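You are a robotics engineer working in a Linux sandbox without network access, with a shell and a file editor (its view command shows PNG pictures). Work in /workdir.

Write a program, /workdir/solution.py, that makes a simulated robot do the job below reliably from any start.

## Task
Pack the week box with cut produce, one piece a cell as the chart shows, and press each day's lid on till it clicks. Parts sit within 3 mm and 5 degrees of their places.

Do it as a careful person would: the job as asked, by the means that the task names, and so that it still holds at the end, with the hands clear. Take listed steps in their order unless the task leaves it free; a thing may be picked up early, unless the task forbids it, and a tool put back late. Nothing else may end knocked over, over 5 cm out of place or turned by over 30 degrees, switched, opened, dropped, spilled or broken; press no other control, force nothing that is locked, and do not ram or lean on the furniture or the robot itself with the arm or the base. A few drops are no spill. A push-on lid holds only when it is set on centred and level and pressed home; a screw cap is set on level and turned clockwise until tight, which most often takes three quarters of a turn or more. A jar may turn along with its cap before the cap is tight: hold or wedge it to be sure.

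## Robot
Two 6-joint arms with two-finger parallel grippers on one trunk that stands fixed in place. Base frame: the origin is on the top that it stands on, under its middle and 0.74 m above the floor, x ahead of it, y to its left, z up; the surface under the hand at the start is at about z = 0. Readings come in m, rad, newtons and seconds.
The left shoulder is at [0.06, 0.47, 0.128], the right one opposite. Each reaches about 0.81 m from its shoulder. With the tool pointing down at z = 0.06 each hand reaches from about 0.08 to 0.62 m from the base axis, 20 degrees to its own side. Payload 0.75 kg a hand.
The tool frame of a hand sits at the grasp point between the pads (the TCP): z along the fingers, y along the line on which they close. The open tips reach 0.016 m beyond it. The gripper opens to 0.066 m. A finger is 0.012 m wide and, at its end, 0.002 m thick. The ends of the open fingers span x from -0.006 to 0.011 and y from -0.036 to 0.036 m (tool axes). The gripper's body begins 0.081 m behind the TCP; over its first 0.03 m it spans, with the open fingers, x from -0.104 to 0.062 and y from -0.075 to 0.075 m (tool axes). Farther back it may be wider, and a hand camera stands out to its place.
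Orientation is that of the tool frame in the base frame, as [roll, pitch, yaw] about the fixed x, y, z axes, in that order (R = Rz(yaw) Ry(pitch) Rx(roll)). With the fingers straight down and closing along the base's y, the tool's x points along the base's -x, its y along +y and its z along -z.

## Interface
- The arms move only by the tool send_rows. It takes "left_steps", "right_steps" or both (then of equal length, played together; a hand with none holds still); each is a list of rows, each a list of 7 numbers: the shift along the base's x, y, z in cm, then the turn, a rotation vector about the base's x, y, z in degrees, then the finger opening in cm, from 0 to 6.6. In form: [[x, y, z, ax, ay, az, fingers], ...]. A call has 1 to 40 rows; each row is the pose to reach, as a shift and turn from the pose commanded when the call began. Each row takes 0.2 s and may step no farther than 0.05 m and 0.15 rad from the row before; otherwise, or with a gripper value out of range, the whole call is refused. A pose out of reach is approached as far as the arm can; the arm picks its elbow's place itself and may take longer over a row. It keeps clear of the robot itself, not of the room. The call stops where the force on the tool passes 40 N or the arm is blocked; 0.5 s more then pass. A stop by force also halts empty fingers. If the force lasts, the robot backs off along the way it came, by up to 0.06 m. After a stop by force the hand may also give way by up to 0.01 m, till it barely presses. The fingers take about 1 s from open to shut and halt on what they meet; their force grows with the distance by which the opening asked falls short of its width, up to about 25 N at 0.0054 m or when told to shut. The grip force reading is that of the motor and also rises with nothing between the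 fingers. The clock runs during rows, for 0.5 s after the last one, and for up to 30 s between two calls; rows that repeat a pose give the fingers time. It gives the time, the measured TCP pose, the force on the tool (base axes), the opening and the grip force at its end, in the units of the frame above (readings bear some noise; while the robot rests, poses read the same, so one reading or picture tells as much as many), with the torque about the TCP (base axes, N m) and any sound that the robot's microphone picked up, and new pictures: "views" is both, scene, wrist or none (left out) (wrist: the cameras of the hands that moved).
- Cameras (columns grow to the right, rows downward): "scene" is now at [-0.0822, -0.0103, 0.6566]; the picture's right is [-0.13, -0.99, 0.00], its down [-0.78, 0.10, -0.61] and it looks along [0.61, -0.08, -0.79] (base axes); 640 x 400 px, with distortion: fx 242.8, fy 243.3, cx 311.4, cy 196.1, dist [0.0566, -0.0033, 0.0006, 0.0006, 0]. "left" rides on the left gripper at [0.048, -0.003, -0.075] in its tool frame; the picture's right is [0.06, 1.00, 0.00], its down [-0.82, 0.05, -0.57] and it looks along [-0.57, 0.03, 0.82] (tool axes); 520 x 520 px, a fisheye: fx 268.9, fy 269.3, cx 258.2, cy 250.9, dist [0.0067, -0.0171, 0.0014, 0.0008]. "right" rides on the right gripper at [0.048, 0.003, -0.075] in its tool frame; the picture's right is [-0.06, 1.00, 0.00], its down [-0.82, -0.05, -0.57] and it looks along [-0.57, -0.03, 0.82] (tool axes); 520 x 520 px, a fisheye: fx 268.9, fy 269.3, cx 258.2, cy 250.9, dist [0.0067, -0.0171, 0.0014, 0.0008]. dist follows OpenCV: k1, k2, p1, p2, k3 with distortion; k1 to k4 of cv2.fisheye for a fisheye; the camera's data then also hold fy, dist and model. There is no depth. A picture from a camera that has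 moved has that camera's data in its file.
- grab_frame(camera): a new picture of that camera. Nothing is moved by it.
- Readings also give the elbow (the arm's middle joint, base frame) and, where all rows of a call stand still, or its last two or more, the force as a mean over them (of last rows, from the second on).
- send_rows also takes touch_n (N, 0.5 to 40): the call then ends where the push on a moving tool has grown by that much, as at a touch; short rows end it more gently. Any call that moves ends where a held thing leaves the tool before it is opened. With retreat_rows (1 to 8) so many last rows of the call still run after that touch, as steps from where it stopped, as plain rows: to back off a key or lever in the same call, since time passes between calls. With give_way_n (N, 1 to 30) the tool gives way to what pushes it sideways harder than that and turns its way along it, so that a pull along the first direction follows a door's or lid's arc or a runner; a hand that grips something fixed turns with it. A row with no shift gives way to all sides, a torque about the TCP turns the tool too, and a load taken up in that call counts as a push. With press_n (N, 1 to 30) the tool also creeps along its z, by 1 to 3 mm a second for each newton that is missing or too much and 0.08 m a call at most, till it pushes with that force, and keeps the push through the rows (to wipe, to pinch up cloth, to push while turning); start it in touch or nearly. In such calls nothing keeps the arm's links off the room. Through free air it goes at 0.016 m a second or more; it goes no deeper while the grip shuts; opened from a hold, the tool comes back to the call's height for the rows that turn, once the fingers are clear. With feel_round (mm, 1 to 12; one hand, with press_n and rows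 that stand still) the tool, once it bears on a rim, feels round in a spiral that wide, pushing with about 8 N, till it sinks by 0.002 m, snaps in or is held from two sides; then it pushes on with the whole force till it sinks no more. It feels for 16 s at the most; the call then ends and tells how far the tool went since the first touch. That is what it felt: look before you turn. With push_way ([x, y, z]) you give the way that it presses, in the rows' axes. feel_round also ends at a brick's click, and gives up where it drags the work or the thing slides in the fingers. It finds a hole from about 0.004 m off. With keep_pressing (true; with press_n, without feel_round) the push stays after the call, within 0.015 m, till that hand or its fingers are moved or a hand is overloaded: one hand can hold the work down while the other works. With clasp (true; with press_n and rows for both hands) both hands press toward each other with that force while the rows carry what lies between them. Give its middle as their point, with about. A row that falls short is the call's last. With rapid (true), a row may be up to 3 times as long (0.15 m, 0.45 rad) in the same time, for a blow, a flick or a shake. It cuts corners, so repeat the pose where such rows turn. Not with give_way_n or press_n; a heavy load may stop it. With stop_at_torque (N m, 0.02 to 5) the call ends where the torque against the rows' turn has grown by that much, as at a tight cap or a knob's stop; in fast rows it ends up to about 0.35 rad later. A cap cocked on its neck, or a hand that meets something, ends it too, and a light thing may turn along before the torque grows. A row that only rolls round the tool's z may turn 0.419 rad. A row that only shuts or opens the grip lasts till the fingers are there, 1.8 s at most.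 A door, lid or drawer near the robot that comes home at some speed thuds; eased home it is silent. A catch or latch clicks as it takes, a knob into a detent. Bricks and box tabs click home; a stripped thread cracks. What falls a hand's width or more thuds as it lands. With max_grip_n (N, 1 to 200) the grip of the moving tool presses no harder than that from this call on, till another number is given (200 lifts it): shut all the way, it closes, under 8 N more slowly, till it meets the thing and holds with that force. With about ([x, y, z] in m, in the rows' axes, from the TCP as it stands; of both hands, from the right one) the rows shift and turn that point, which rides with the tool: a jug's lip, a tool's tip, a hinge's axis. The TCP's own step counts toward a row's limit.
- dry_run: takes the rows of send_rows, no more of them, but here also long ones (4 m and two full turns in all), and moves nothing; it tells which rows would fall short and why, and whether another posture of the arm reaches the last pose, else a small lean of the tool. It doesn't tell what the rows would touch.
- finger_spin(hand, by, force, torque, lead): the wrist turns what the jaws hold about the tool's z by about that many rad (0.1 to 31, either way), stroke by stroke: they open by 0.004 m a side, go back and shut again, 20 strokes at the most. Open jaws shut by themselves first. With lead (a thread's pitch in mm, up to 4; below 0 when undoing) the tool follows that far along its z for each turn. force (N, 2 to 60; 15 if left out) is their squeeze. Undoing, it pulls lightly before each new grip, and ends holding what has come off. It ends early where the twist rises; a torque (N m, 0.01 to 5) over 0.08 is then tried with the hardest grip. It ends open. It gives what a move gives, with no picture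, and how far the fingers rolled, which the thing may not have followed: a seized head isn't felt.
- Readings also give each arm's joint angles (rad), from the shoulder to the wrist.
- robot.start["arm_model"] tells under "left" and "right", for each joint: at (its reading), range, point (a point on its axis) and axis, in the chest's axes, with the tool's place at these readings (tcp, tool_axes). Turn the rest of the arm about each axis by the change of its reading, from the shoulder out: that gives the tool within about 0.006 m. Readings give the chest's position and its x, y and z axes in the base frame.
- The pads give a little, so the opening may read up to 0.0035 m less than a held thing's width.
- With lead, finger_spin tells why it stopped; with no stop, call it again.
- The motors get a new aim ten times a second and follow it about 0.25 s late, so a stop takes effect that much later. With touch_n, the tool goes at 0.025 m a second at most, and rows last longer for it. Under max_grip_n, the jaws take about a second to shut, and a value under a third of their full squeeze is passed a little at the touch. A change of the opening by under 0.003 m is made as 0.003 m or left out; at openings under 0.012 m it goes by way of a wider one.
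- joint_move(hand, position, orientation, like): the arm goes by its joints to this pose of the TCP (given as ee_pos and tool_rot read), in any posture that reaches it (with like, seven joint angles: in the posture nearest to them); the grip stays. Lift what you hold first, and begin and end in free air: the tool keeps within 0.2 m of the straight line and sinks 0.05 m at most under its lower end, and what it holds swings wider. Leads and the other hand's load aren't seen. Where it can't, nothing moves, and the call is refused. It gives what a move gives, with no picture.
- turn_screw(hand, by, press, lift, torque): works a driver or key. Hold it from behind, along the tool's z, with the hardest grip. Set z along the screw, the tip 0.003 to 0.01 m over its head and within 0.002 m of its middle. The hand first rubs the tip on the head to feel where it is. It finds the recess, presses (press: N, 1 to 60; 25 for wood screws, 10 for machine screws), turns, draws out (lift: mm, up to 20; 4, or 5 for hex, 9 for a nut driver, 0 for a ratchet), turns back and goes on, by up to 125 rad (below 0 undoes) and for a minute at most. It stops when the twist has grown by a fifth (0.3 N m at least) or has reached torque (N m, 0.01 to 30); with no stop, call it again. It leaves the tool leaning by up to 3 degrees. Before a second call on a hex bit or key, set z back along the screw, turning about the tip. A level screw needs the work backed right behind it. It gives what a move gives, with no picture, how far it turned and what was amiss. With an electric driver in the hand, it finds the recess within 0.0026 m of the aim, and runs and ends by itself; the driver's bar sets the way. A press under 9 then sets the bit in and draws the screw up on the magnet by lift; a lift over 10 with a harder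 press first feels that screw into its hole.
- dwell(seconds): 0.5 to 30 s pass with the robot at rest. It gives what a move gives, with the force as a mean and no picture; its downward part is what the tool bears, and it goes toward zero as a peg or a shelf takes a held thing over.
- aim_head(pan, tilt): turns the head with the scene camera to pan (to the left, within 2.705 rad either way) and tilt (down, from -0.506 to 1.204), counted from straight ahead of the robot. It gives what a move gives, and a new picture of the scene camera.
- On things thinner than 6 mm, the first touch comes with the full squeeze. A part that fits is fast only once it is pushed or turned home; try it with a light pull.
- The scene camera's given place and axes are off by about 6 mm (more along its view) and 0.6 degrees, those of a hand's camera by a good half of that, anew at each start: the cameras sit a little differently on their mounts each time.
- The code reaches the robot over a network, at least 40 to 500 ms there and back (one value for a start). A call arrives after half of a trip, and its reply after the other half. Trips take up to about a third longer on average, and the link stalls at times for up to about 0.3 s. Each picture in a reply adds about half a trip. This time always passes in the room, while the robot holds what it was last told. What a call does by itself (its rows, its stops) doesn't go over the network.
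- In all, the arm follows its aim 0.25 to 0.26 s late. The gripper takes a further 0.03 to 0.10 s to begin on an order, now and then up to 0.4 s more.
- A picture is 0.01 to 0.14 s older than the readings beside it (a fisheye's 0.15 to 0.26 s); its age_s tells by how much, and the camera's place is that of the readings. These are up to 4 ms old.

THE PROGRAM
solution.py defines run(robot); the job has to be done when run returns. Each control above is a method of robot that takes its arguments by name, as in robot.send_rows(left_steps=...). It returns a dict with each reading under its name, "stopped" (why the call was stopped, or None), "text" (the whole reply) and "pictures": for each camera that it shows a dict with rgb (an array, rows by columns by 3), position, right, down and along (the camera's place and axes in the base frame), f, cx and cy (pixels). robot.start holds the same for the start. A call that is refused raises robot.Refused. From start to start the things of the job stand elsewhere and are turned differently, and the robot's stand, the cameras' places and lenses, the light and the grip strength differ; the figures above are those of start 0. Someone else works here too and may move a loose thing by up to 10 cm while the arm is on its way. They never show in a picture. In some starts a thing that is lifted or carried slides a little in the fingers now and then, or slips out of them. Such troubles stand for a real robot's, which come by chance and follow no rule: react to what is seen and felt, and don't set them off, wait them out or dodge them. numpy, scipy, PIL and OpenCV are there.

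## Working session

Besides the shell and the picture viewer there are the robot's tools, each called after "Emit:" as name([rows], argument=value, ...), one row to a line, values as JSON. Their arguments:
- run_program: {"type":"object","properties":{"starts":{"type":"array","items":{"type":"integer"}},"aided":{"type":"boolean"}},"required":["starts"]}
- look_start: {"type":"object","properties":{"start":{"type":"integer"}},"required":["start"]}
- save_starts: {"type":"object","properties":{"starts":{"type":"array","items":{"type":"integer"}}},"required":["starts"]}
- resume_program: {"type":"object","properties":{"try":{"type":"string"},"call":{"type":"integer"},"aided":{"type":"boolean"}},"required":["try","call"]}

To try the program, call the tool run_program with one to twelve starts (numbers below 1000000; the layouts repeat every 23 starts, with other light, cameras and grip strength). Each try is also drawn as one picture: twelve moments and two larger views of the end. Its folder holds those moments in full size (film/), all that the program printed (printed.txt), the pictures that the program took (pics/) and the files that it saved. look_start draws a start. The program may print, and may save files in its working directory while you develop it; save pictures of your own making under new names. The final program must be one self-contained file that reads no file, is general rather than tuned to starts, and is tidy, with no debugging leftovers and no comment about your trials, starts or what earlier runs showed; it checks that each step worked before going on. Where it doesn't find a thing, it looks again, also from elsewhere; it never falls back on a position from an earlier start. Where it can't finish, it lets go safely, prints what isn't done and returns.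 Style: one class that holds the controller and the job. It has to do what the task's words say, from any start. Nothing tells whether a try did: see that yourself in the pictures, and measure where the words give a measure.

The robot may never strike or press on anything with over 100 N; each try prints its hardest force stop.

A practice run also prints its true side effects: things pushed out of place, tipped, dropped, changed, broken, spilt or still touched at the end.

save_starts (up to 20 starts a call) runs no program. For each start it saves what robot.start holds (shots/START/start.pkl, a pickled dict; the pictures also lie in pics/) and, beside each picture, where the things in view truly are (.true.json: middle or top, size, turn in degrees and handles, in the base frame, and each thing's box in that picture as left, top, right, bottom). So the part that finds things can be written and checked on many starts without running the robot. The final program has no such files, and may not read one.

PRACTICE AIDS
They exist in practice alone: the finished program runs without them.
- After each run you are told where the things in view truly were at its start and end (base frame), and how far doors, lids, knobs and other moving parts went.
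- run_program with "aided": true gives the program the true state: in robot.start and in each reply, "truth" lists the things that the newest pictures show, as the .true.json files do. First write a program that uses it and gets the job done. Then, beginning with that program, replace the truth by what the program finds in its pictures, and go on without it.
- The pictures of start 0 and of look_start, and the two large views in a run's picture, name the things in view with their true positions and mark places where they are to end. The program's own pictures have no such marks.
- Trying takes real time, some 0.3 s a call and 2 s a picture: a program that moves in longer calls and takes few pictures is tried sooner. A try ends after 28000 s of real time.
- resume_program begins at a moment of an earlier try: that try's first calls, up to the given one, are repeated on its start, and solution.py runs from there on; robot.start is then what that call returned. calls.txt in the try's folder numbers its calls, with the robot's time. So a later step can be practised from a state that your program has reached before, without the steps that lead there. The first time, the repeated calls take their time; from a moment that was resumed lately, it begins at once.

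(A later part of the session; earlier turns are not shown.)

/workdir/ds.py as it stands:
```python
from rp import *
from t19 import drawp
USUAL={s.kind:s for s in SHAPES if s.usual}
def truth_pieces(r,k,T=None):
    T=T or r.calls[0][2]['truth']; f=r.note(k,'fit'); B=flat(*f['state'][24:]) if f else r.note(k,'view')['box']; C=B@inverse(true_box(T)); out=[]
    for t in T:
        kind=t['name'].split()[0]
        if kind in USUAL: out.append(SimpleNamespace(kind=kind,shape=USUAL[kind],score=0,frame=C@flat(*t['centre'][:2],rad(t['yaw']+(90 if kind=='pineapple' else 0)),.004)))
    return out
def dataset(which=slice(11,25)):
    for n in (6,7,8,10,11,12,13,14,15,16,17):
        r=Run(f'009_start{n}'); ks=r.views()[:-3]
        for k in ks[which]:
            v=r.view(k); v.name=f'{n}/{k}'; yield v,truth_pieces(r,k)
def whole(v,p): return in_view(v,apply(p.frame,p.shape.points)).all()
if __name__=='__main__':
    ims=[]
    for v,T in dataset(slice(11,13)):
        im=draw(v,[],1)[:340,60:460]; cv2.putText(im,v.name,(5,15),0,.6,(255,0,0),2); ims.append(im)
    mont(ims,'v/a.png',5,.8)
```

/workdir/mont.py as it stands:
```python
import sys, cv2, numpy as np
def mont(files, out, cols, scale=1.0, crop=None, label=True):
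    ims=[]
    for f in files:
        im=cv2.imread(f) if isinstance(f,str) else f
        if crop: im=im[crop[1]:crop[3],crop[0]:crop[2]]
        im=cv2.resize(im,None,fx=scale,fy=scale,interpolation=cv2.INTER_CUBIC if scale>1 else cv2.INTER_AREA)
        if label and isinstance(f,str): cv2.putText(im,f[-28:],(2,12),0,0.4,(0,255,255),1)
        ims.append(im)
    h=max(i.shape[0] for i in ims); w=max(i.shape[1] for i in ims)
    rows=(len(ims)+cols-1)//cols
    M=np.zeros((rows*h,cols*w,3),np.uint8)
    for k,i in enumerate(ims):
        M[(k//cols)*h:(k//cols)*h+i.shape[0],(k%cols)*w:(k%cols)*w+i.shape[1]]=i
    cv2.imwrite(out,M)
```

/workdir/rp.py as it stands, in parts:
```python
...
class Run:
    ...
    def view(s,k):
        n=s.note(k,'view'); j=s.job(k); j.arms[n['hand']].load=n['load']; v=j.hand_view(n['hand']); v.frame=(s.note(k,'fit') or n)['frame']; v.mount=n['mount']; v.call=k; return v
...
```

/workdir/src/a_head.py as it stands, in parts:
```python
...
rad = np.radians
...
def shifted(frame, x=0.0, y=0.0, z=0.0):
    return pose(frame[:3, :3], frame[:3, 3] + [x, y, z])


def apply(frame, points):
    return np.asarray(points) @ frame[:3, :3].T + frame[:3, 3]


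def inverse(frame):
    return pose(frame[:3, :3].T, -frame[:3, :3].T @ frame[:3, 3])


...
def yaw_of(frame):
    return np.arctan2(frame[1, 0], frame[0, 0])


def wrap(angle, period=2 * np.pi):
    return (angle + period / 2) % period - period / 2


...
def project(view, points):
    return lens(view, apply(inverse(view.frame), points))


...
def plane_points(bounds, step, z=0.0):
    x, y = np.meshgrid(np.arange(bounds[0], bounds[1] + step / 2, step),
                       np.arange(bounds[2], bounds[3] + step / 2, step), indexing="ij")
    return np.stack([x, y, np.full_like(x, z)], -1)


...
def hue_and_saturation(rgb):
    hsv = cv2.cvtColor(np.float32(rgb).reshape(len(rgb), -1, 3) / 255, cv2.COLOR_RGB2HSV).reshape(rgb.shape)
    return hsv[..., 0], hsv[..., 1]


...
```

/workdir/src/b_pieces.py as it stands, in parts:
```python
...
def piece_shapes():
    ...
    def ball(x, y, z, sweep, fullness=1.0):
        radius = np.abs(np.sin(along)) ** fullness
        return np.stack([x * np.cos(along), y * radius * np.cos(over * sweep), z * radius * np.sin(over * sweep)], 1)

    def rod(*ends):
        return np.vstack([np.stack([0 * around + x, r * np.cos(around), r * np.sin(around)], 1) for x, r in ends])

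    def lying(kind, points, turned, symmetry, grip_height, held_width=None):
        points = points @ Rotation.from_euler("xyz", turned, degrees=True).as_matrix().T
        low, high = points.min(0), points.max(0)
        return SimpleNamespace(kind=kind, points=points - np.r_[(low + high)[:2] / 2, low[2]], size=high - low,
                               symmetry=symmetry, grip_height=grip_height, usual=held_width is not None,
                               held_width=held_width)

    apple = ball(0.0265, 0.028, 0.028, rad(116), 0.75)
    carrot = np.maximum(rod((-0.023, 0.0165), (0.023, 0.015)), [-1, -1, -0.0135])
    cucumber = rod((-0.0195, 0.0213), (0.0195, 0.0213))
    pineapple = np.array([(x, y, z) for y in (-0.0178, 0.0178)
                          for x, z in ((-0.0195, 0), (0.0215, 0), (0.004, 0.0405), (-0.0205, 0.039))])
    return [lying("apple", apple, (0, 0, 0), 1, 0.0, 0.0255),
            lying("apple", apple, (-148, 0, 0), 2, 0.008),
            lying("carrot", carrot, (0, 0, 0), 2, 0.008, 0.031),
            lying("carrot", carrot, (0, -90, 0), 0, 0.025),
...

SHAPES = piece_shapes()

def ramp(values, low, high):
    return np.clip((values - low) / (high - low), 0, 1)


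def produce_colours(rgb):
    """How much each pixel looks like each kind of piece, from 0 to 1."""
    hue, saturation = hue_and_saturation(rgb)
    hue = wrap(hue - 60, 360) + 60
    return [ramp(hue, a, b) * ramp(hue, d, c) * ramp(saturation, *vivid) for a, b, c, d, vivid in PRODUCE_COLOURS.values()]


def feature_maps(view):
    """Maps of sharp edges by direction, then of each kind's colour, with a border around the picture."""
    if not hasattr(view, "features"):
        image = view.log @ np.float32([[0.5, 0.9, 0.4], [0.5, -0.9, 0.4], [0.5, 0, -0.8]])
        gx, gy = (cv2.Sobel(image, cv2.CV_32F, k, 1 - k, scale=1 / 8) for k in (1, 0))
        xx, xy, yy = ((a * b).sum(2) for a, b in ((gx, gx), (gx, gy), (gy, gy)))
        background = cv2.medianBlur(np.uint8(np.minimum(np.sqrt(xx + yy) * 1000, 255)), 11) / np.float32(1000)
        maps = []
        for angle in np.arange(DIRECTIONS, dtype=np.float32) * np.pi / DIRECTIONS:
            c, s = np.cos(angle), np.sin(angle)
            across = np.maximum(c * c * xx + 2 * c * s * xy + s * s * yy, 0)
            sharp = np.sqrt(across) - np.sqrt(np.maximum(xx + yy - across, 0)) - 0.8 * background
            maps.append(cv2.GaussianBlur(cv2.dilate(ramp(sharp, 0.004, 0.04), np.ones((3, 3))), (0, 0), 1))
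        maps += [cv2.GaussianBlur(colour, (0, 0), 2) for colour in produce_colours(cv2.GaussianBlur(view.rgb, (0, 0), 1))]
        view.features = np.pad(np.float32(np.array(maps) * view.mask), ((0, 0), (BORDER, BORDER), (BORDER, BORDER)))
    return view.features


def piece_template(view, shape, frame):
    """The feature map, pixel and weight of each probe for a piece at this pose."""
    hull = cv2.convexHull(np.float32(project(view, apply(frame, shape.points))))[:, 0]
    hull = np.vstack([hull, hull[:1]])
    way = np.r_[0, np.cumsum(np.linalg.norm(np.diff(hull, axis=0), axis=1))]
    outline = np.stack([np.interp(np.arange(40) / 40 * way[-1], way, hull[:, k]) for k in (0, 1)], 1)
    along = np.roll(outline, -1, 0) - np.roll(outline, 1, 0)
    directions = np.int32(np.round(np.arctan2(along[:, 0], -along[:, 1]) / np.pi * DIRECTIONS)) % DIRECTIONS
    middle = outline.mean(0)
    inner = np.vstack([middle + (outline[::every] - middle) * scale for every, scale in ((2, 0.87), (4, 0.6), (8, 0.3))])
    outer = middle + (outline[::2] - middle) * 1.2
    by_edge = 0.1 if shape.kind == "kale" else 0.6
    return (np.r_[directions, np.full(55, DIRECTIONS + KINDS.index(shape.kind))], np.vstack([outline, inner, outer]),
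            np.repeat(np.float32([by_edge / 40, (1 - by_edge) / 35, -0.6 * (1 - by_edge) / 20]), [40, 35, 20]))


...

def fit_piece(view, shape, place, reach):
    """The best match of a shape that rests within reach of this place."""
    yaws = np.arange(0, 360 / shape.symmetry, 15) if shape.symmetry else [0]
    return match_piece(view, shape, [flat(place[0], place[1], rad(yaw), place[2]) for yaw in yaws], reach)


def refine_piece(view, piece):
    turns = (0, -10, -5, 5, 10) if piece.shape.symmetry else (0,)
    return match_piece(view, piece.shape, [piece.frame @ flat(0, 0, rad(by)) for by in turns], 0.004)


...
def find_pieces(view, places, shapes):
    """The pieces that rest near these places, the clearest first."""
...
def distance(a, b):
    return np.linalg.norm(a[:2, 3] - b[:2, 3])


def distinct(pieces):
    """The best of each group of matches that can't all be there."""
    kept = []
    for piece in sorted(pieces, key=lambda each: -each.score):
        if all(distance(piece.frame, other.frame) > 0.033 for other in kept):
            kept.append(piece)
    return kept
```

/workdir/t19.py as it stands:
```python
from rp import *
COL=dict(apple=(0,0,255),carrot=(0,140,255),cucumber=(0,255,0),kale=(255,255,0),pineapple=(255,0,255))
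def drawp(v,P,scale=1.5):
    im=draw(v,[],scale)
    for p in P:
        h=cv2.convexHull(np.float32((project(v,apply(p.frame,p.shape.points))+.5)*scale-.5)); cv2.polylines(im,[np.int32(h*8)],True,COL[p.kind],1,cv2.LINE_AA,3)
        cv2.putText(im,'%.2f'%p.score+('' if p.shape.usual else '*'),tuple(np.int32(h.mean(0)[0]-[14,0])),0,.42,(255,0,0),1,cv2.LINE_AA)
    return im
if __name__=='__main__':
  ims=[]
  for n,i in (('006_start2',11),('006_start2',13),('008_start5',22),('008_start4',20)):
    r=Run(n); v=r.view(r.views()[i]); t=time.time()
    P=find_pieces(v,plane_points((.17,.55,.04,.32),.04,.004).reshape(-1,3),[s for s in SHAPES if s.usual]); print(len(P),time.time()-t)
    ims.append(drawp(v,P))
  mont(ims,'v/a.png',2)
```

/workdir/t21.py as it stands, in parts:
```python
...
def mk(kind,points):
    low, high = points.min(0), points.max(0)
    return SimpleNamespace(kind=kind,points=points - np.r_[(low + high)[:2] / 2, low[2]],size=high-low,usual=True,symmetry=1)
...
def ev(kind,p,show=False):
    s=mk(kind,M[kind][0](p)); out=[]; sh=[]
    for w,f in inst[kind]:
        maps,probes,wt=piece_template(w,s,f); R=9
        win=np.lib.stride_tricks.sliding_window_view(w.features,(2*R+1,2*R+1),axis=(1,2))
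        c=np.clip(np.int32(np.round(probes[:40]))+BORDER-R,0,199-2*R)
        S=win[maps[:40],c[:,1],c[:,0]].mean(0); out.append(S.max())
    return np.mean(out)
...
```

View /workdir/v/a.png

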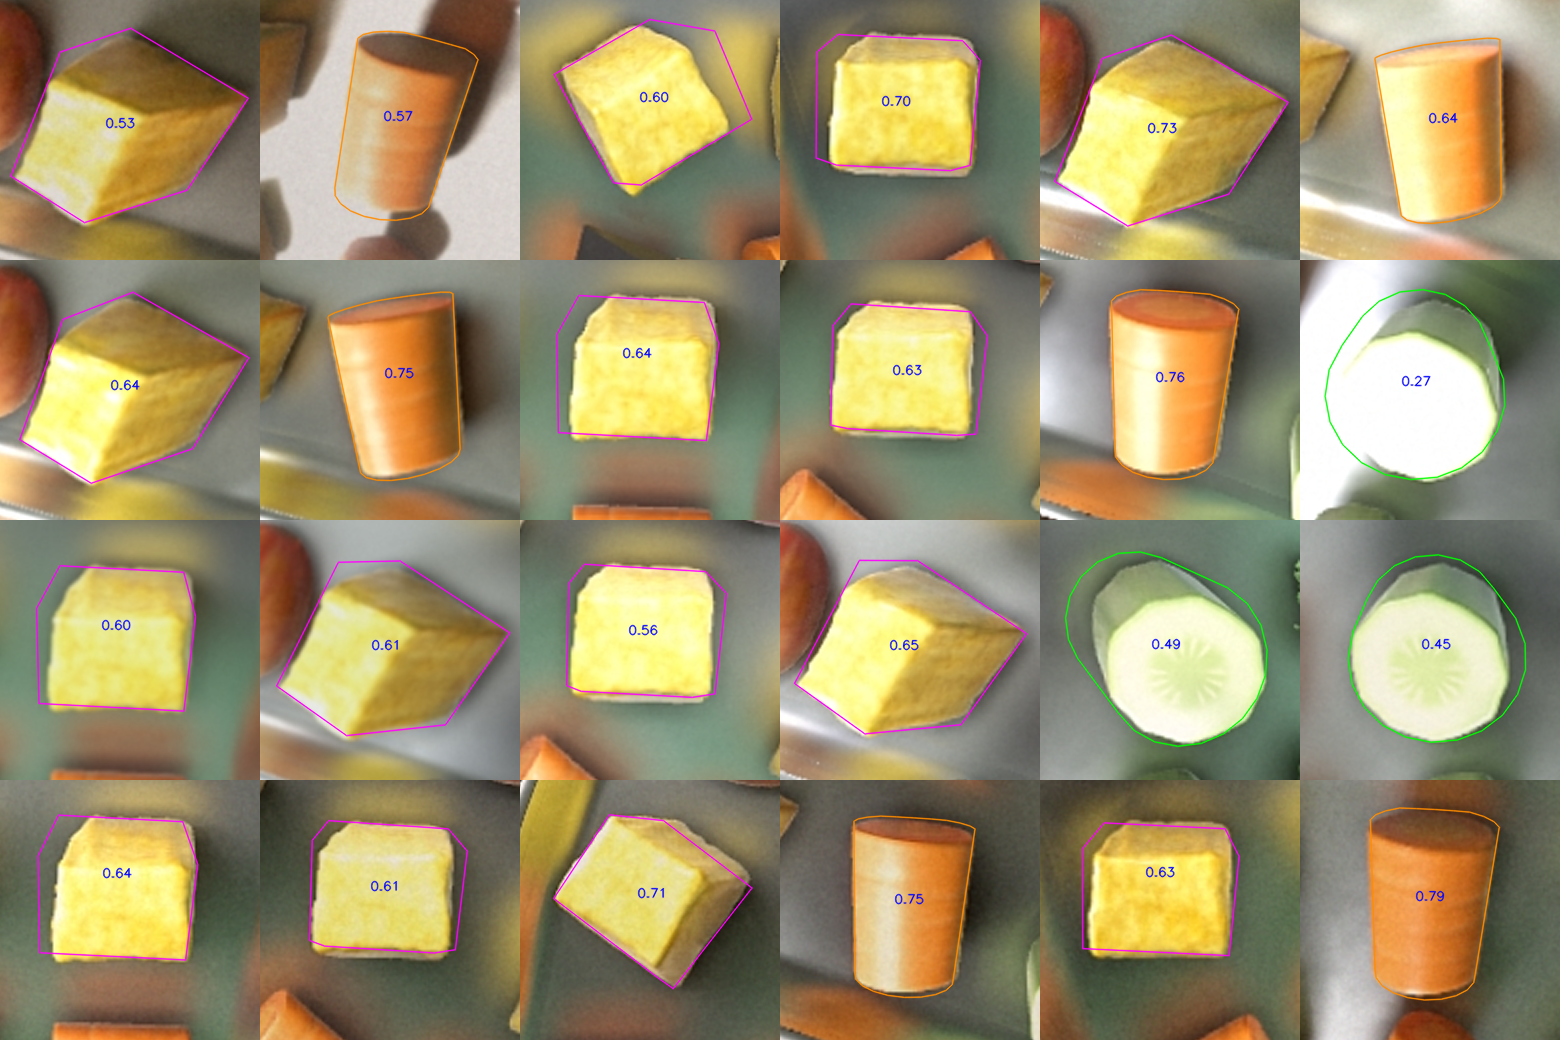

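```bash
cd /workdir && cat > t23.py <<'EOF'
exec(open('t21.py').read().split('for kind in M:')[0])
def cuc(p):
    a=around; 
    return np.vstack([np.stack([p[0]*np.cos(a),p[0]*np.sin(a),0*a],1),np.stack([p[1]*np.cos(a)+p[5],p[1]*np.sin(a)+p[6],p[2]+p[3]*np.cos(a)+p[4]*np.sin(a)],1)])/1e3
M=dict(cucumber=(cuc,[20.8,20.3,32,0,0,0,0]),
 pineapple=(lambda p:np.reshape(p,(8,3))/1e3,np.array([(x,y,z) for y in (-16.3,16.3) for x,z in ((-21.5,0),(20.5,0),(4,40.5),(-19,41.5))]).ravel()))
for kind in M:
    p=np.array(M[kind][1],float); b=ev(kind,p); print(kind,p,b)
    for st in (3,2,2,1,1,1,.5,.5):
        for i in range(len(p)):
            if kind=='pineapple' and i in(2,5,14,17): continue
            for d in (st,-st):
                for _ in range(4):
                    q=p.copy(); q[i]+=d; e=ev(kind,q)
                    if e>b+.0005: p,b=q,e
                    else: break
    print('  ->',p,b, mk(kind,M[kind][0](p)).size)
EOF
time python3 t23.py
```

```text
cucumber [20.8 20.3 32.   0.   0.   0.   0. ] 0.72651654
  -> [20.3 20.3 31.   1.   4.   2.  -3.5] 0.8568731 [0.0426 0.0441 0.0351]
pineapple [-21.5 -16.3   0.   20.5 -16.3   0.    4.  -16.3  40.5 -19.  -16.3  41.5 -21.5  16.3   0.   20.5  16.3   0.    4.   16.3  40.5 -19.   16.3  41.5] 0.79076993
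  -> [-21.5 -12.3   0.   22.5 -13.3   0.    4.  -17.3  41.5 -20.  -16.3  40.5 -21.5  16.8   0.   21.   19.3   0.    4.   16.3  37.5 -20.   15.3  34.5] 0.9311481 [0.044  0.0366 0.0415]
real	0m10.978s
user	0m10.435s
sys	0m0.732s
```

```bash
cd /workdir && cat > t23.py <<'EOF'
exec(open('t21.py').read().split('for kind in M:')[0])
def cuc(p):
    a=around; 
    return np.vstack([np.stack([p[0]*np.cos(a),p[7]*np.sin(a),0*a],1),np.stack([p[1]*np.cos(a)+p[5],p[8]*np.sin(a)+p[6],p[2]+p[3]*np.cos(a)+p[4]*np.sin(a)],1)])/1e3
def car(p):
    a=around
    return np.vstack([np.stack([-p[0]+p[3]*np.cos(a)+p[4]*np.sin(a),p[1]*np.cos(a),p[1]*(1+np.sin(a))],1),np.stack([p[0]+p[5]*np.cos(a)+p[6]*np.sin(a),p[2]*np.cos(a),p[2]*(1+np.sin(a))],1)])/1e3
from scipy.optimize import minimize
for kind,f,p in (('cucumber',cuc,[20.3,20.3,31,1,4,2,-3.5,20.3,20.3]),('cucumber',cuc,[20.,20.,34,0,5,1,-4,20,20]),('cucumber',cuc,[20.,20.,34,3,3,1,-2,20,20]),('carrot',car,[21,16.5,15,0,0,0,0])):
    M[kind]=(f,p); p=np.array(p,float); b=ev(kind,p)
    rng=np.random.default_rng(0)
    for it in range(500):
        q=p+rng.normal(size=len(p))*(1.2 if it<250 else .5)*(rng.random(len(p))<.4); e=ev(kind,q)
        if e>b: p,b=q,e
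    print(kind,'  ->',p.round(1),b, mk(kind,M[kind][0](p)).size)
EOF
time python3 t23.py
```

```text
cucumber   -> [19.9 20.4 31.2  0.2  4.5  2.4 -3.4 20.2 20. ] 0.8607135 [0.0427 0.0436 0.0357]
cucumber   -> [19.8 20.1 33.  -1.9  5.5  2.5 -4.  20.  19.6] 0.8651171 [0.0424 0.0436 0.0389]
cucumber   -> [20.  19.9 32.3  0.5  5.3  1.7 -3.9 19.8 19.9] 0.8595785 [0.0416 0.0436 0.0376]
carrot   -> [21.4 16.3 15.   0.6  0.3 -0.7 -0.4] 0.92958665 [0.0443 0.0326 0.0326]
real	0m20.009s
user	0m19.572s
sys	0m0.627s
```

```bash
cd /workdir && cat > src/b_consts.py <<'EOF'

CALIBRATION_POSES = {   # x, y, z, heading, tilt in the box's frame
    "right": [(0, 0, 0.22, 0, 10), (0, 0.03, 0.14, -60, 0), (0, -0.08, 0.12, 0, 0), (0.03, 0, 0.15, 50, -5),
              (0, 0.02, 0.20, 90, 15), (-0.04, 0.11, 0.11, 90, 10)],
    "left": [(0, 0.15, 0.20, -90, 25), (0, 0.16, 0.12, -90, 10), (-0.04, 0.15, 0.15, -30, 5),
             (-0.04, 0.14, 0.13, -130, 10), (0, 0.22, 0.11, -90, 25)]}

# The produce: the hues (degrees) at which each kind's colour begins, is full, fades and ends, the
# saturations at which it begins, is full, fades and ends, and how likely the kind is to wash out to white.
PRODUCE_COLOURS = {"apple": ((-25, -5, 24, 46), (0.15, 0.35, 1, 2), 0.5),
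                   "carrot": ((12, 21, 36, 50), (0.3, 0.55, 1, 2), 0.3),
                   "cucumber": ((52, 64, 100, 125), (0.04, 0.14, 0.42, 0.6), 0.8),
                   "kale": ((72, 88, 130, 155), (0.22, 0.42, 1, 2), 0.0),
                   "pineapple": ((30, 41, 60, 72), (0.25, 0.48, 1, 2), 0.3)}
KINDS = list(PRODUCE_COLOURS)
DIRECTIONS, BORDER = 12, 120        # of the feature maps
TRAY_FLOOR = 0.004
EOF
python3 - <<'EOF'
s=open('/workdir/src/b_pieces.py').read()
a=s.index('    apple = ball('); b=s.index('SHAPES = ')
s=s[:a]+'''    apple = ball(0.0265, 0.028, 0.029, rad(116), 0.68)
    carrot = rod((-0.0217, 0.0163), (0.0217, 0.015))
    cucumber = rod((0, 0.02), (0.033, 0.02))[:, [1, 2, 0]]
    cucumber[20:] += [0.0046, 0, 0] - cucumber[20:, :1] * [0, 0, 0.275]
    pineapple = np.array([(-21.5, -12.3, 0), (22.5, -13.3, 0), (4, -17.3, 41.5), (-20, -16.3, 40.5),
                          (-21.5, 16.8, 0), (21, 19.3, 0), (4, 16.3, 37.5), (-20, 15.3, 34.5)]) / 1000
    return [lying("apple", apple, (0, 0, 0), 1, 0.0, 0.0255),
            lying("apple", apple, (-148, 0, 0), 2, 0.008),
            lying("carrot", carrot, (0, 0, 0), 2, 0.008, 0.031),
            lying("carrot", carrot, (0, -90, 0), 0, 0.025),
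            lying("cucumber", cucumber, (0, 0, 0), 1, 0.021, 0.040),
            lying("cucumber", cucumber, (0, 82, 90), 2, 0.018),
            lying("kale", ball(0.023, 0.0175, 0.018, 2 * np.pi), (0, 0, 0), 2, 0.013, 0.0335),
            lying("pineapple", pineapple, (0, 0, 0), 1, 0.022, 0.0335),
            lying("pineapple", pineapple, (0, -90, 0), 1, 0.018),
            lying("pineapple", pineapple, (0, 113, 0), 1, 0.018),
            lying("pineapple", pineapple, (84, 0, 0), 1, 0.018),
            lying("pineapple", pineapple, (-86, 0, 0), 1, 0.018),
            lying("pineapple", pineapple, (188, 0, 0), 1, 0.018)]


'''+s[b:]
a=s.index('def produce_colours'); b=s.index('def feature_maps')
s=s[:a]+'''def band(values, begins, full, fades, ends):
    return ramp(values, begins, full) * ramp(values, ends, fades)


def produce_colours(rgb):
    """How much each pixel looks like each kind of piece, from 0 to 1."""
    hue, saturation = hue_and_saturation(rgb)
    hue, white = wrap(hue - 60, 360) + 60, ramp(np.float32(rgb.min(2)), 170, 220)
    return [np.maximum(band(hue, *hues) * band(saturation, *saturations), washed * white)
            for hues, saturations, washed in PRODUCE_COLOURS.values()]


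'''+s[b:]
a=s.index('def piece_template'); b=s.index('def fit_piece')
s=s[:a]+'''def piece_probes(view, shape, frame):
    """The feature map and pixel of each probe for a piece at this pose: 40 on its outline, 35 in it, 20 around it."""
    hull = cv2.convexHull(np.float32(project(view, apply(frame, shape.points))))[:, 0]
    hull = np.vstack([hull, hull[:1]])
    way = np.r_[0, np.cumsum(np.linalg.norm(np.diff(hull, axis=0), axis=1))]
    outline = np.stack([np.interp(np.arange(40) / 40 * way[-1], way, hull[:, k]) for k in (0, 1)], 1)
    along = np.roll(outline, -1, 0) - np.roll(outline, 1, 0)
    directions = np.int32(np.round(np.arctan2(along[:, 0], -along[:, 1]) / np.pi * DIRECTIONS)) % DIRECTIONS
    middle = outline.mean(0)
    rings = [middle + (outline[::every] - middle) * scale for every, scale in ((1, 1), (2, 0.87), (4, 0.6), (8, 0.3), (2, 1.2))]
    return np.r_[directions, np.full(55, DIRECTIONS + KINDS.index(shape.kind))], np.vstack(rings)


def match_piece(view, shape, frames, reach):
    """The best match of a shape at one of these poses, shifted in their plane by up to reach."""
    middle = np.array([0, 0, shape.size[2] / 2])
    pixels = project(view, apply(frames[0], middle + 0.001 * np.eye(3, k=-1)))
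    slopes = (pixels[1:] - pixels[0]).T / 0.001
    radius = np.int32(np.minimum(np.linalg.norm(slopes, axis=1) * reach + 1, 50))
    windows = np.lib.stride_tricks.sliding_window_view(feature_maps(view), 2 * radius[::-1] + 1, axis=(1, 2))
    by_edge = 0.2 if shape.kind == "kale" else 0.6
    best = SimpleNamespace(shape=shape, kind=shape.kind, score=-1.0, frame=frames[0])
    for frame in frames:
        maps, probes = piece_probes(view, shape, frame)
        corner = np.clip(np.int32(np.round(probes)) + BORDER - radius, 0, np.array(windows.shape[2:0:-1]) - 1)
        values = windows[maps, corner[:, 1], corner[:, 0]]
        all_round = np.sqrt(values[:40].reshape(8, 5, *values.shape[1:]).mean(1)).mean(0) ** 2
        colour = np.maximum(values[40:75].mean(0) - 0.5 * values[75:].mean(0), 0)
        scores = all_round ** by_edge * colour ** (1 - by_edge) * (1 if shape.usual else 0.9)
        if scores.max() > best.score:
            shift = np.array(np.unravel_index(scores.argmax(), scores.shape))[::-1] - radius
            best.score = scores.max()
            best.frame = shifted(frame, *frames[0][:3, :2] @ np.linalg.solve(slopes, shift))
    return best


'''+s[b:]
open('/workdir/src/b_pieces.py','w').write(s)
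s=open('/workdir/ds.py').read()
s=s.replace("(90 if kind=='pineapple' else 0)","dict(pineapple=90,cucumber=-60).get(kind,0)")
open('/workdir/ds.py','w').write(s)
EOF
cat > t24.py <<'EOF'
from ds import *
import sys
def bench(views,shapes,show=None):
    st={k:[] for k in KINDS}; false=[]; ims=[]; t0=time.time(); n=0
    for v,T in views:
        c=np.mean([p.frame[:3,3] for p in T],0); places=(c*[1,1,0]+plane_points((-.16,.16,-.1,.1),.04,.004)).reshape(-1,3)
        P=find_pieces(v,places,shapes); bad=False; n+=1
        for t in T:
            if not whole(v,t): continue
            m=[p for p in P if distance(p.frame,t.frame)<.012 and p.kind==t.kind]
            if m:
                p=m[0]; st[t.kind].append((p.score,distance(p.frame,t.frame)*1000,abs(np.degrees(wrap(yaw_of(p.frame)-yaw_of(t.frame),np.pi))),p.shape.usual)); bad|=p.score<.45
            else: st[t.kind].append((0,np.nan,np.nan,1)); bad=True; print('miss',v.name,t.kind)
        for p in P:
            if not any(distance(p.frame,t.frame)<.015 and p.kind==t.kind for t in T): false.append((round(float(p.score),2),p.kind,v.name)); bad|=p.score>.42
        if bad and len(ims)<12: im=drawp(v,P,1); cv2.putText(im,v.name,(5,15),0,.6,(255,0,0),2); ims.append(im[:420])
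    for k,a in st.items():
        a=np.array(a); print(k,len(a),'score',np.percentile(a[:,0],[0,2,10,50]).round(2),'dist',np.nanpercentile(a[:,1],[50,90,100]).round(1),'yaw',np.nanpercentile(a[:,2],[50,90,100]).round(),'unusual',(a[:,3]==0).sum())
    print('false',len(false),sorted(false)[::-1][:14]); print('t/view',(time.time()-t0)/n)
    if ims: mont(ims,'v/a.png',4,.8)
if __name__=='__main__':
    bench(dataset(slice(11,14)),[s for s in SHAPES if s.usual])
EOF
python3 t24.py
```

```text
apple 68 score [0.61 0.61 0.65 0.76] dist [1.7 2.9 3.8] yaw [ 6. 12. 17.] unusual 0
carrot 99 score [0.66 0.68 0.71 0.83] dist [1.8 2.9 4.2] yaw [1. 3. 4.] unusual 0
cucumber 98 score [0.38 0.44 0.61 0.76] dist [1.5 3.2 4.4] yaw [33. 61. 86.] unusual 0
kale 71 score [0.57 0.63 0.64 0.68] dist [2.1 3.8 6.4] yaw [22. 34. 45.] unusual 0
pineapple 98 score [0.61 0.65 0.7  0.78] dist [1.3 2.7 4. ] yaw [1. 4. 8.] unusual 0
false 98 [(0.49, 'cucumber', '7/33'), (0.49, 'cucumber', '7/29'), (0.46, 'cucumber', '7/31'), (0.46, 'apple', '16/29'), (0.45, 'cucumber', '16/33'), (0.45, 'carrot', '13/33'), (0.44, 'cucumber', '17/33'), (0.44, 'cucumber', '13/33'), (0.43, 'cucumber', '17/33'), (0.43, 'cucumber', '12/33'), (0.43, 'cucumber', '10/33'), (0.43, 'apple', '17/29'), (0.42, 'cucumber', '16/33'), (0.42, 'apple', '8/31')]
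t/view 2.470649321873983
```

View /workdir/v/a.png

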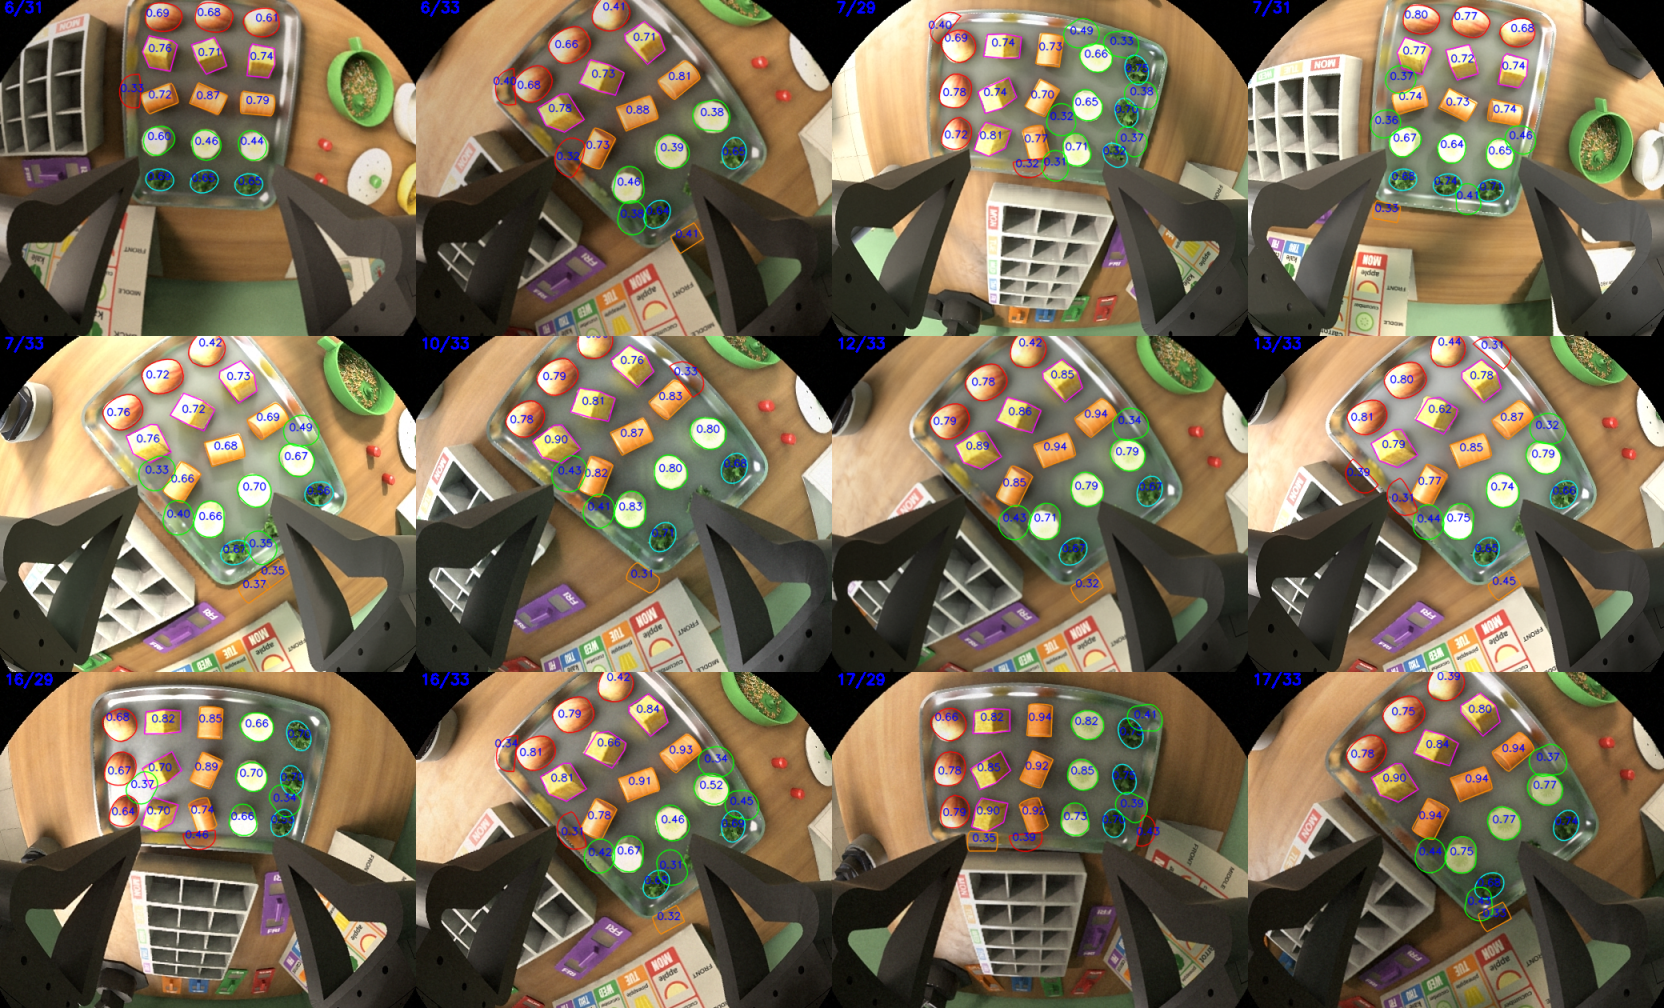

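```bash
cd /workdir && cat > t22.py <<'EOF'
from ds import *
ims=[]; E=[]
for v,T in dataset(slice(14,24)):
    for p in T:
        d=p.frame[:3,3]+[0,0,.02]-v.frame[:3,3]
        if p.kind in('kale',) and whole(v,p) and np.linalg.norm(d)<.18:
            q=refine_piece(v,fit_piece(v,p.shape,p.frame[:3,3],.01)); e=inverse(p.frame)@q.frame; E.append([*e[:2,3]*1000,np.degrees(wrap(yaw_of(e),np.pi)),q.score])
            if np.random.rand()<.3:
                im=drawp(v,[p],2); c=np.int32(project(v,p.frame[:3,3]+[0,0,.02])*2)
                for ax,col in (([.03,0,.02],(0,0,255)),([0,.03,.02],(0,255,0))): cv2.line(im,tuple(c),tuple(np.int32(project(v,apply(p.frame,ax))*2)),col,1)
                im=np.pad(im,((130,130),(130,130),(0,0)))[c[1]:c[1]+260,c[0]:c[0]+260]; ims.append(im)
E=np.array(E); print(len(E),E.mean(0),E.std(0))
mont(ims[:18],'v/a.png',6)
EOF
python3 t22.py
```

```text
34 [-1.2951 -0.6032  6.9195  0.5978] [ 1.5279  1.8234 23.6611  0.159 ]
```

View /workdir/v/a.png

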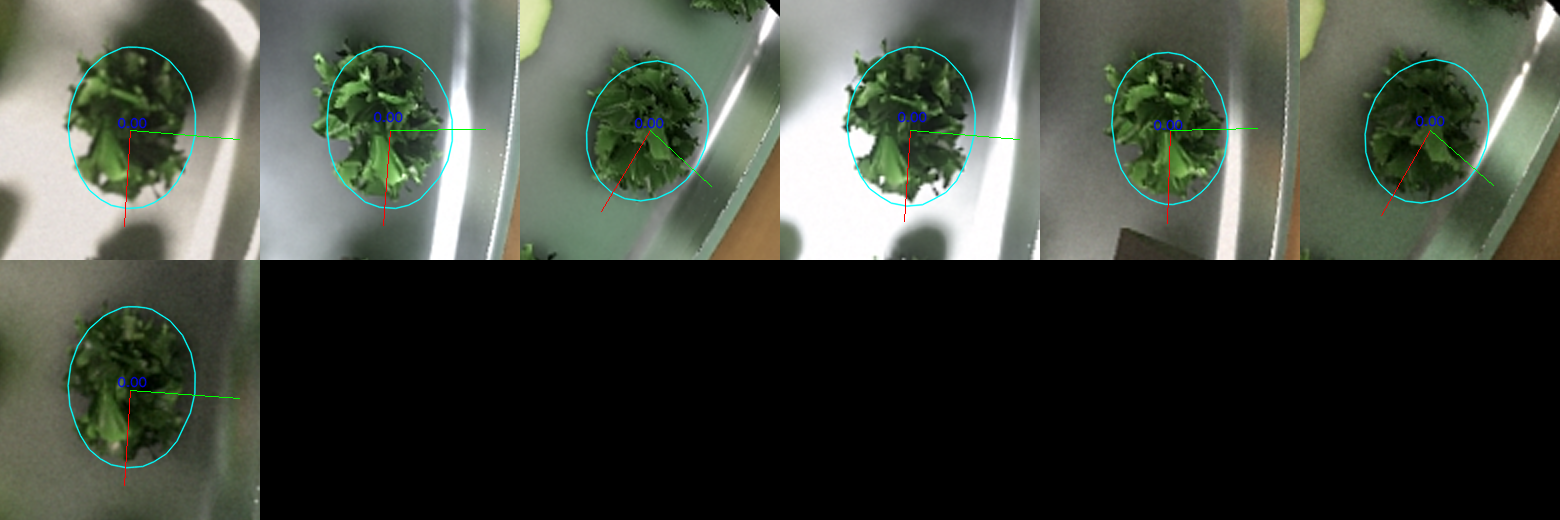

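```bash
cd /workdir && python3 - <<'EOF'
s=open('/workdir/src/b_consts.py').read()
a=s.index('# The produce'); b=s.index('KINDS =')
s=s[:a]+'''# The produce: the hues (degrees) and the saturations at which each kind's colour begins, is full, fades
# and ends, the brightnesses at which it begins and is full, and how likely it is to wash out to white.
PRODUCE_COLOURS = {"apple": ((-25, -5, 24, 46), (0.15, 0.35, 1, 2), (0, 110), 0.5),
                   "carrot": ((12, 21, 36, 50), (0.3, 0.55, 1, 2), (40, 150), 0.3),
                   "cucumber": ((42, 56, 100, 125), (0.03, 0.12, 0.42, 0.6), (60, 180), 0.85),
                   "kale": ((66, 82, 130, 155), (0.2, 0.38, 1, 2), (0, 8), 0.0),
                   "pineapple": ((30, 41, 60, 72), (0.25, 0.48, 1, 2), (30, 130), 0.3)}
'''+s[b:]
open('/workdir/src/b_consts.py','w').write(s)
s=open('/workdir/src/b_pieces.py').read()
s=s.replace('''    hue, white = wrap(hue - 60, 360) + 60, ramp(np.float32(rgb.min(2)), 170, 220)
    return [np.maximum(band(hue, *hues) * band(saturation, *saturations), washed * white)
            for hues, saturations, washed in PRODUCE_COLOURS.values()]''','''    hue, brightness, white = wrap(hue - 60, 360) + 60, np.float32(rgb.max(2)), ramp(np.float32(rgb.min(2)), 170, 220)
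    return [np.maximum(band(hue, *hues) * band(saturation, *saturations) * ramp(brightness, *bright), washed * white)
            for hues, saturations, bright, washed in PRODUCE_COLOURS.values()]''')
s=s.replace('by_edge = 0.2 if','by_edge = KE if')
a=s.index('def distinct')
s=s[:a]+'''def footprint(piece):
    return cv2.convexHull(np.float32(apply(piece.frame, piece.shape.points)[:, :2] * 1000))


def distinct(pieces):
    """The best of each group of matches that can't all be there."""
    kept = []
    for piece in sorted(pieces, key=lambda each: -each.score):
        if all(cv2.intersectConvexConvex(footprint(piece), footprint(other))[0] < 90 for other in kept):
            kept.append(piece)
    return kept

KE = 0.1
'''
open('/workdir/src/b_pieces.py','w').write(s)
EOF
cat > t25.py <<'EOF'
from ds import *
import rp
D=[(v,[p for p in T if p.kind=='kale' and whole(v,p) and np.linalg.norm(p.frame[:3,3]-v.frame[:3,3])<.22]) for v,T in dataset(slice(14,24))]
D=[d for d in D if d[1]]
for ke in (0,.1,.2):
  rp.KE=ke; E=[]
  for v,T in D:
    for p in T:
        q=refine_piece(v,fit_piece(v,p.shape,p.frame[:3,3],.01)); e=inverse(p.frame)@q.frame; E.append([*e[:2,3]*1000,np.degrees(wrap(yaw_of(e),np.pi)),q.score])
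  E=np.array(E); print(ke,len(E),E.mean(0),E.std(0),E[:,3].min(),np.abs(E[:,2]).max())
EOF
python3 t25.py
```

```text
0 71 [-1.5294 -1.4955 11.7356  0.6324] [ 2.9788  3.3404 21.6305  0.2547] 0.01224295049905777 71.50047056897236
0.1 71 [-1.6332 -1.5177 11.0314  0.5947] [ 2.727   3.0038 20.4175  0.2304] 0.016100408509373665 71.50047056897236
0.2 71 [-1.6482 -1.5969 13.1441  0.5662] [ 2.7726  2.6988 20.955   0.2098] 0.021420946344733238 82.89281074798852
```

```bash
cd /workdir && cat > t25.py <<'EOF'
from ds import *
import rp
D=[(v,[p for p in T if p.kind=='kale' and whole(v,p) and np.linalg.norm(p.frame[:3,3]-v.frame[:3,3])<.22]) for v,T in dataset(slice(14,24))]
D=[d for d in D if d[1]]; L=[]
for v,T in D:
    for p in T:
        q=refine_piece(v,fit_piece(v,p.shape,p.frame[:3,3],.01)); e=inverse(p.frame)@q.frame
        im=drawp(v,[q],1.5); c=np.int32(project(v,p.frame[:3,3]+[0,0,.02])*1.5)
        F=cv2.cvtColor(cv2.resize(np.uint8(255*v.features[DIRECTIONS+3,BORDER:-BORDER,BORDER:-BORDER]),None,fx=1.5,fy=1.5),cv2.COLOR_GRAY2BGR)
        im=np.hstack([np.pad(i,((90,90),(90,90),(0,0)))[c[1]:c[1]+180,c[0]:c[0]+180] for i in (im,F)]); cv2.putText(im,v.name+' %.0f'%np.degrees(wrap(yaw_of(e),np.pi)),(2,14),0,.5,(0,255,255)); L.append((q.score,im))
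L.sort(key=lambda x:x[0]); mont([i for s,i in L[:16:2]+L[16::5]][:20],'v/a.png',4)
EOF
python3 t25.py
```

```text
(no output)
```

View /workdir/v/a.png

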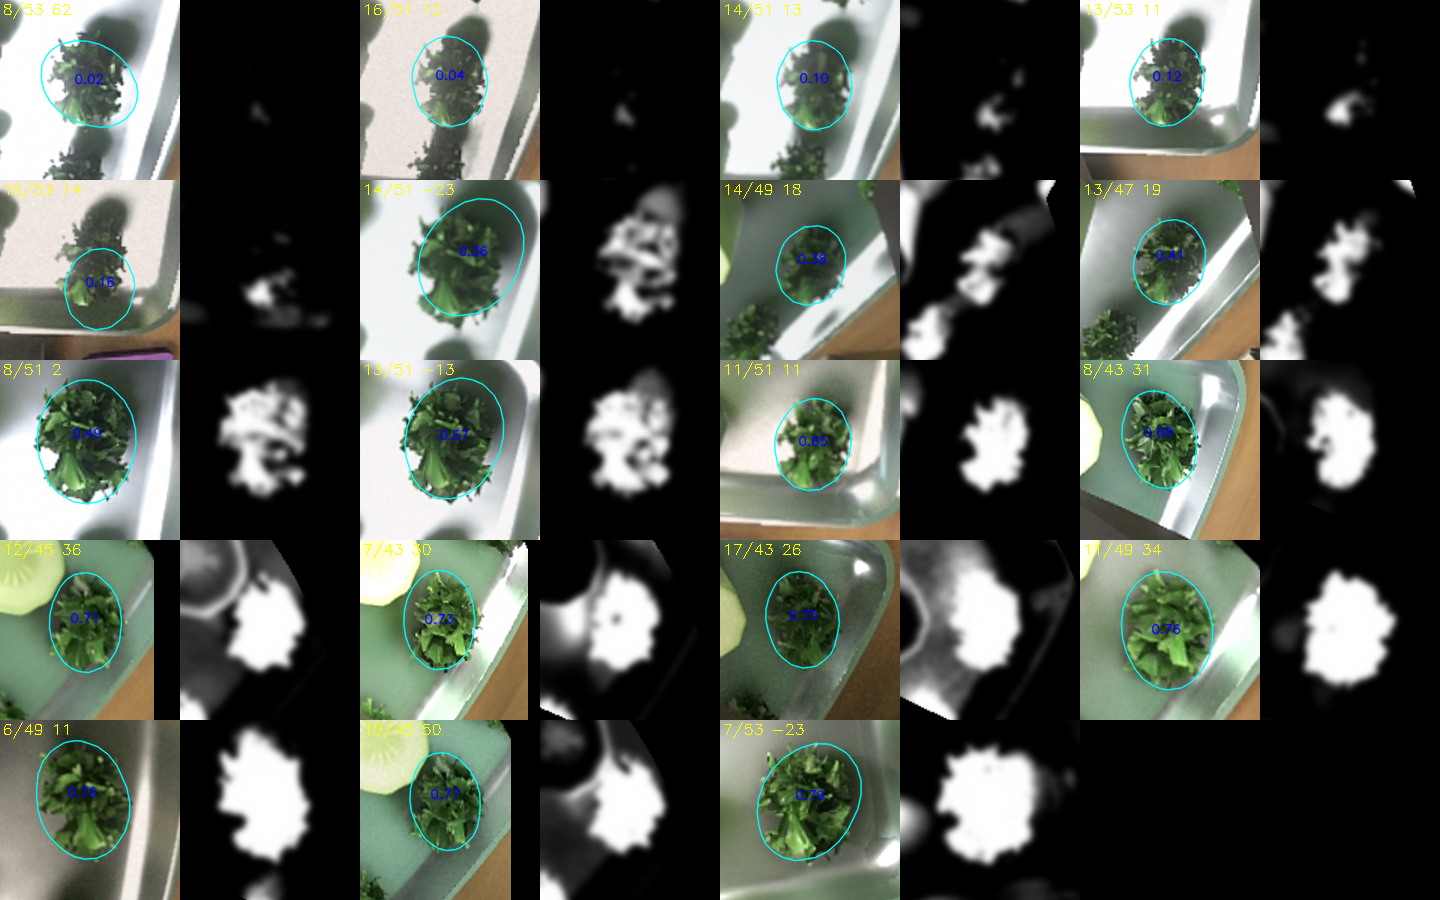

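```bash
cd /workdir && python3 - <<'EOF'
s=open('/workdir/src/b_consts.py').read()
s=s.replace('"kale": ((66, 82, 130, 155), (0.2, 0.38, 1, 2), (0, 8), 0.0)','"kale": ((45, 75, 135, 175), (0.0, 0.1, 1, 2), (0, 8), 0.0)')
open('/workdir/src/b_consts.py','w').write(s)
s=open('/workdir/src/b_pieces.py').read()
s=s.replace('''        maps += [cv2.GaussianBlur(colour, (0, 0), 2) for colour in produce_colours(cv2.GaussianBlur(view.rgb, (0, 0), 1))]
''','''        colours = produce_colours(cv2.GaussianBlur(view.rgb, (0, 0), 1))
        xx, xy, yy = (cv2.GaussianBlur(each, (0, 0), 2) for each in (xx, xy, yy))
        frilly = np.sqrt(np.maximum(xx + yy - np.hypot(xx - yy, 2 * xy), 0) / 2)
        colours[KINDS.index("kale")] *= ramp(frilly, 0.01, 0.026)
        maps += [cv2.GaussianBlur(colour, (0, 0), 2) for colour in colours]
''')
open('/workdir/src/b_pieces.py','w').write(s)
EOF
cat >> t25.py <<'EOF'
for ke in (0,.1,.2):
  rp.KE=ke; E=[]
  for v,T in D:
    for p in T:
        q=refine_piece(v,fit_piece(v,p.shape,p.frame[:3,3],.01)); e=inverse(p.frame)@q.frame; E.append([*e[:2,3]*1000,np.degrees(wrap(yaw_of(e),np.pi)),q.score])
  E=np.array(E); print(ke,len(E),E.mean(0),E.std(0),E[:,3].min(),np.abs(E[:,2]).max())
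EOF
python3 t25.py
```

```text
0 71 [-2.0874 -1.9653  4.2708  0.8457] [ 1.8777  2.2259 17.299   0.0924] 0.45031219720840454 79.77116194370768
0.1 71 [-1.7949 -1.9241  9.5525  0.781 ] [1.4271 1.8702 9.9702 0.0771] 0.4333266317844391 36.35068581477843
0.2 71 [-1.7939 -1.9637 10.6088  0.7275] [ 1.363   1.8934 11.7749  0.066 ] 0.4141075313091278 36.37928434894944
```

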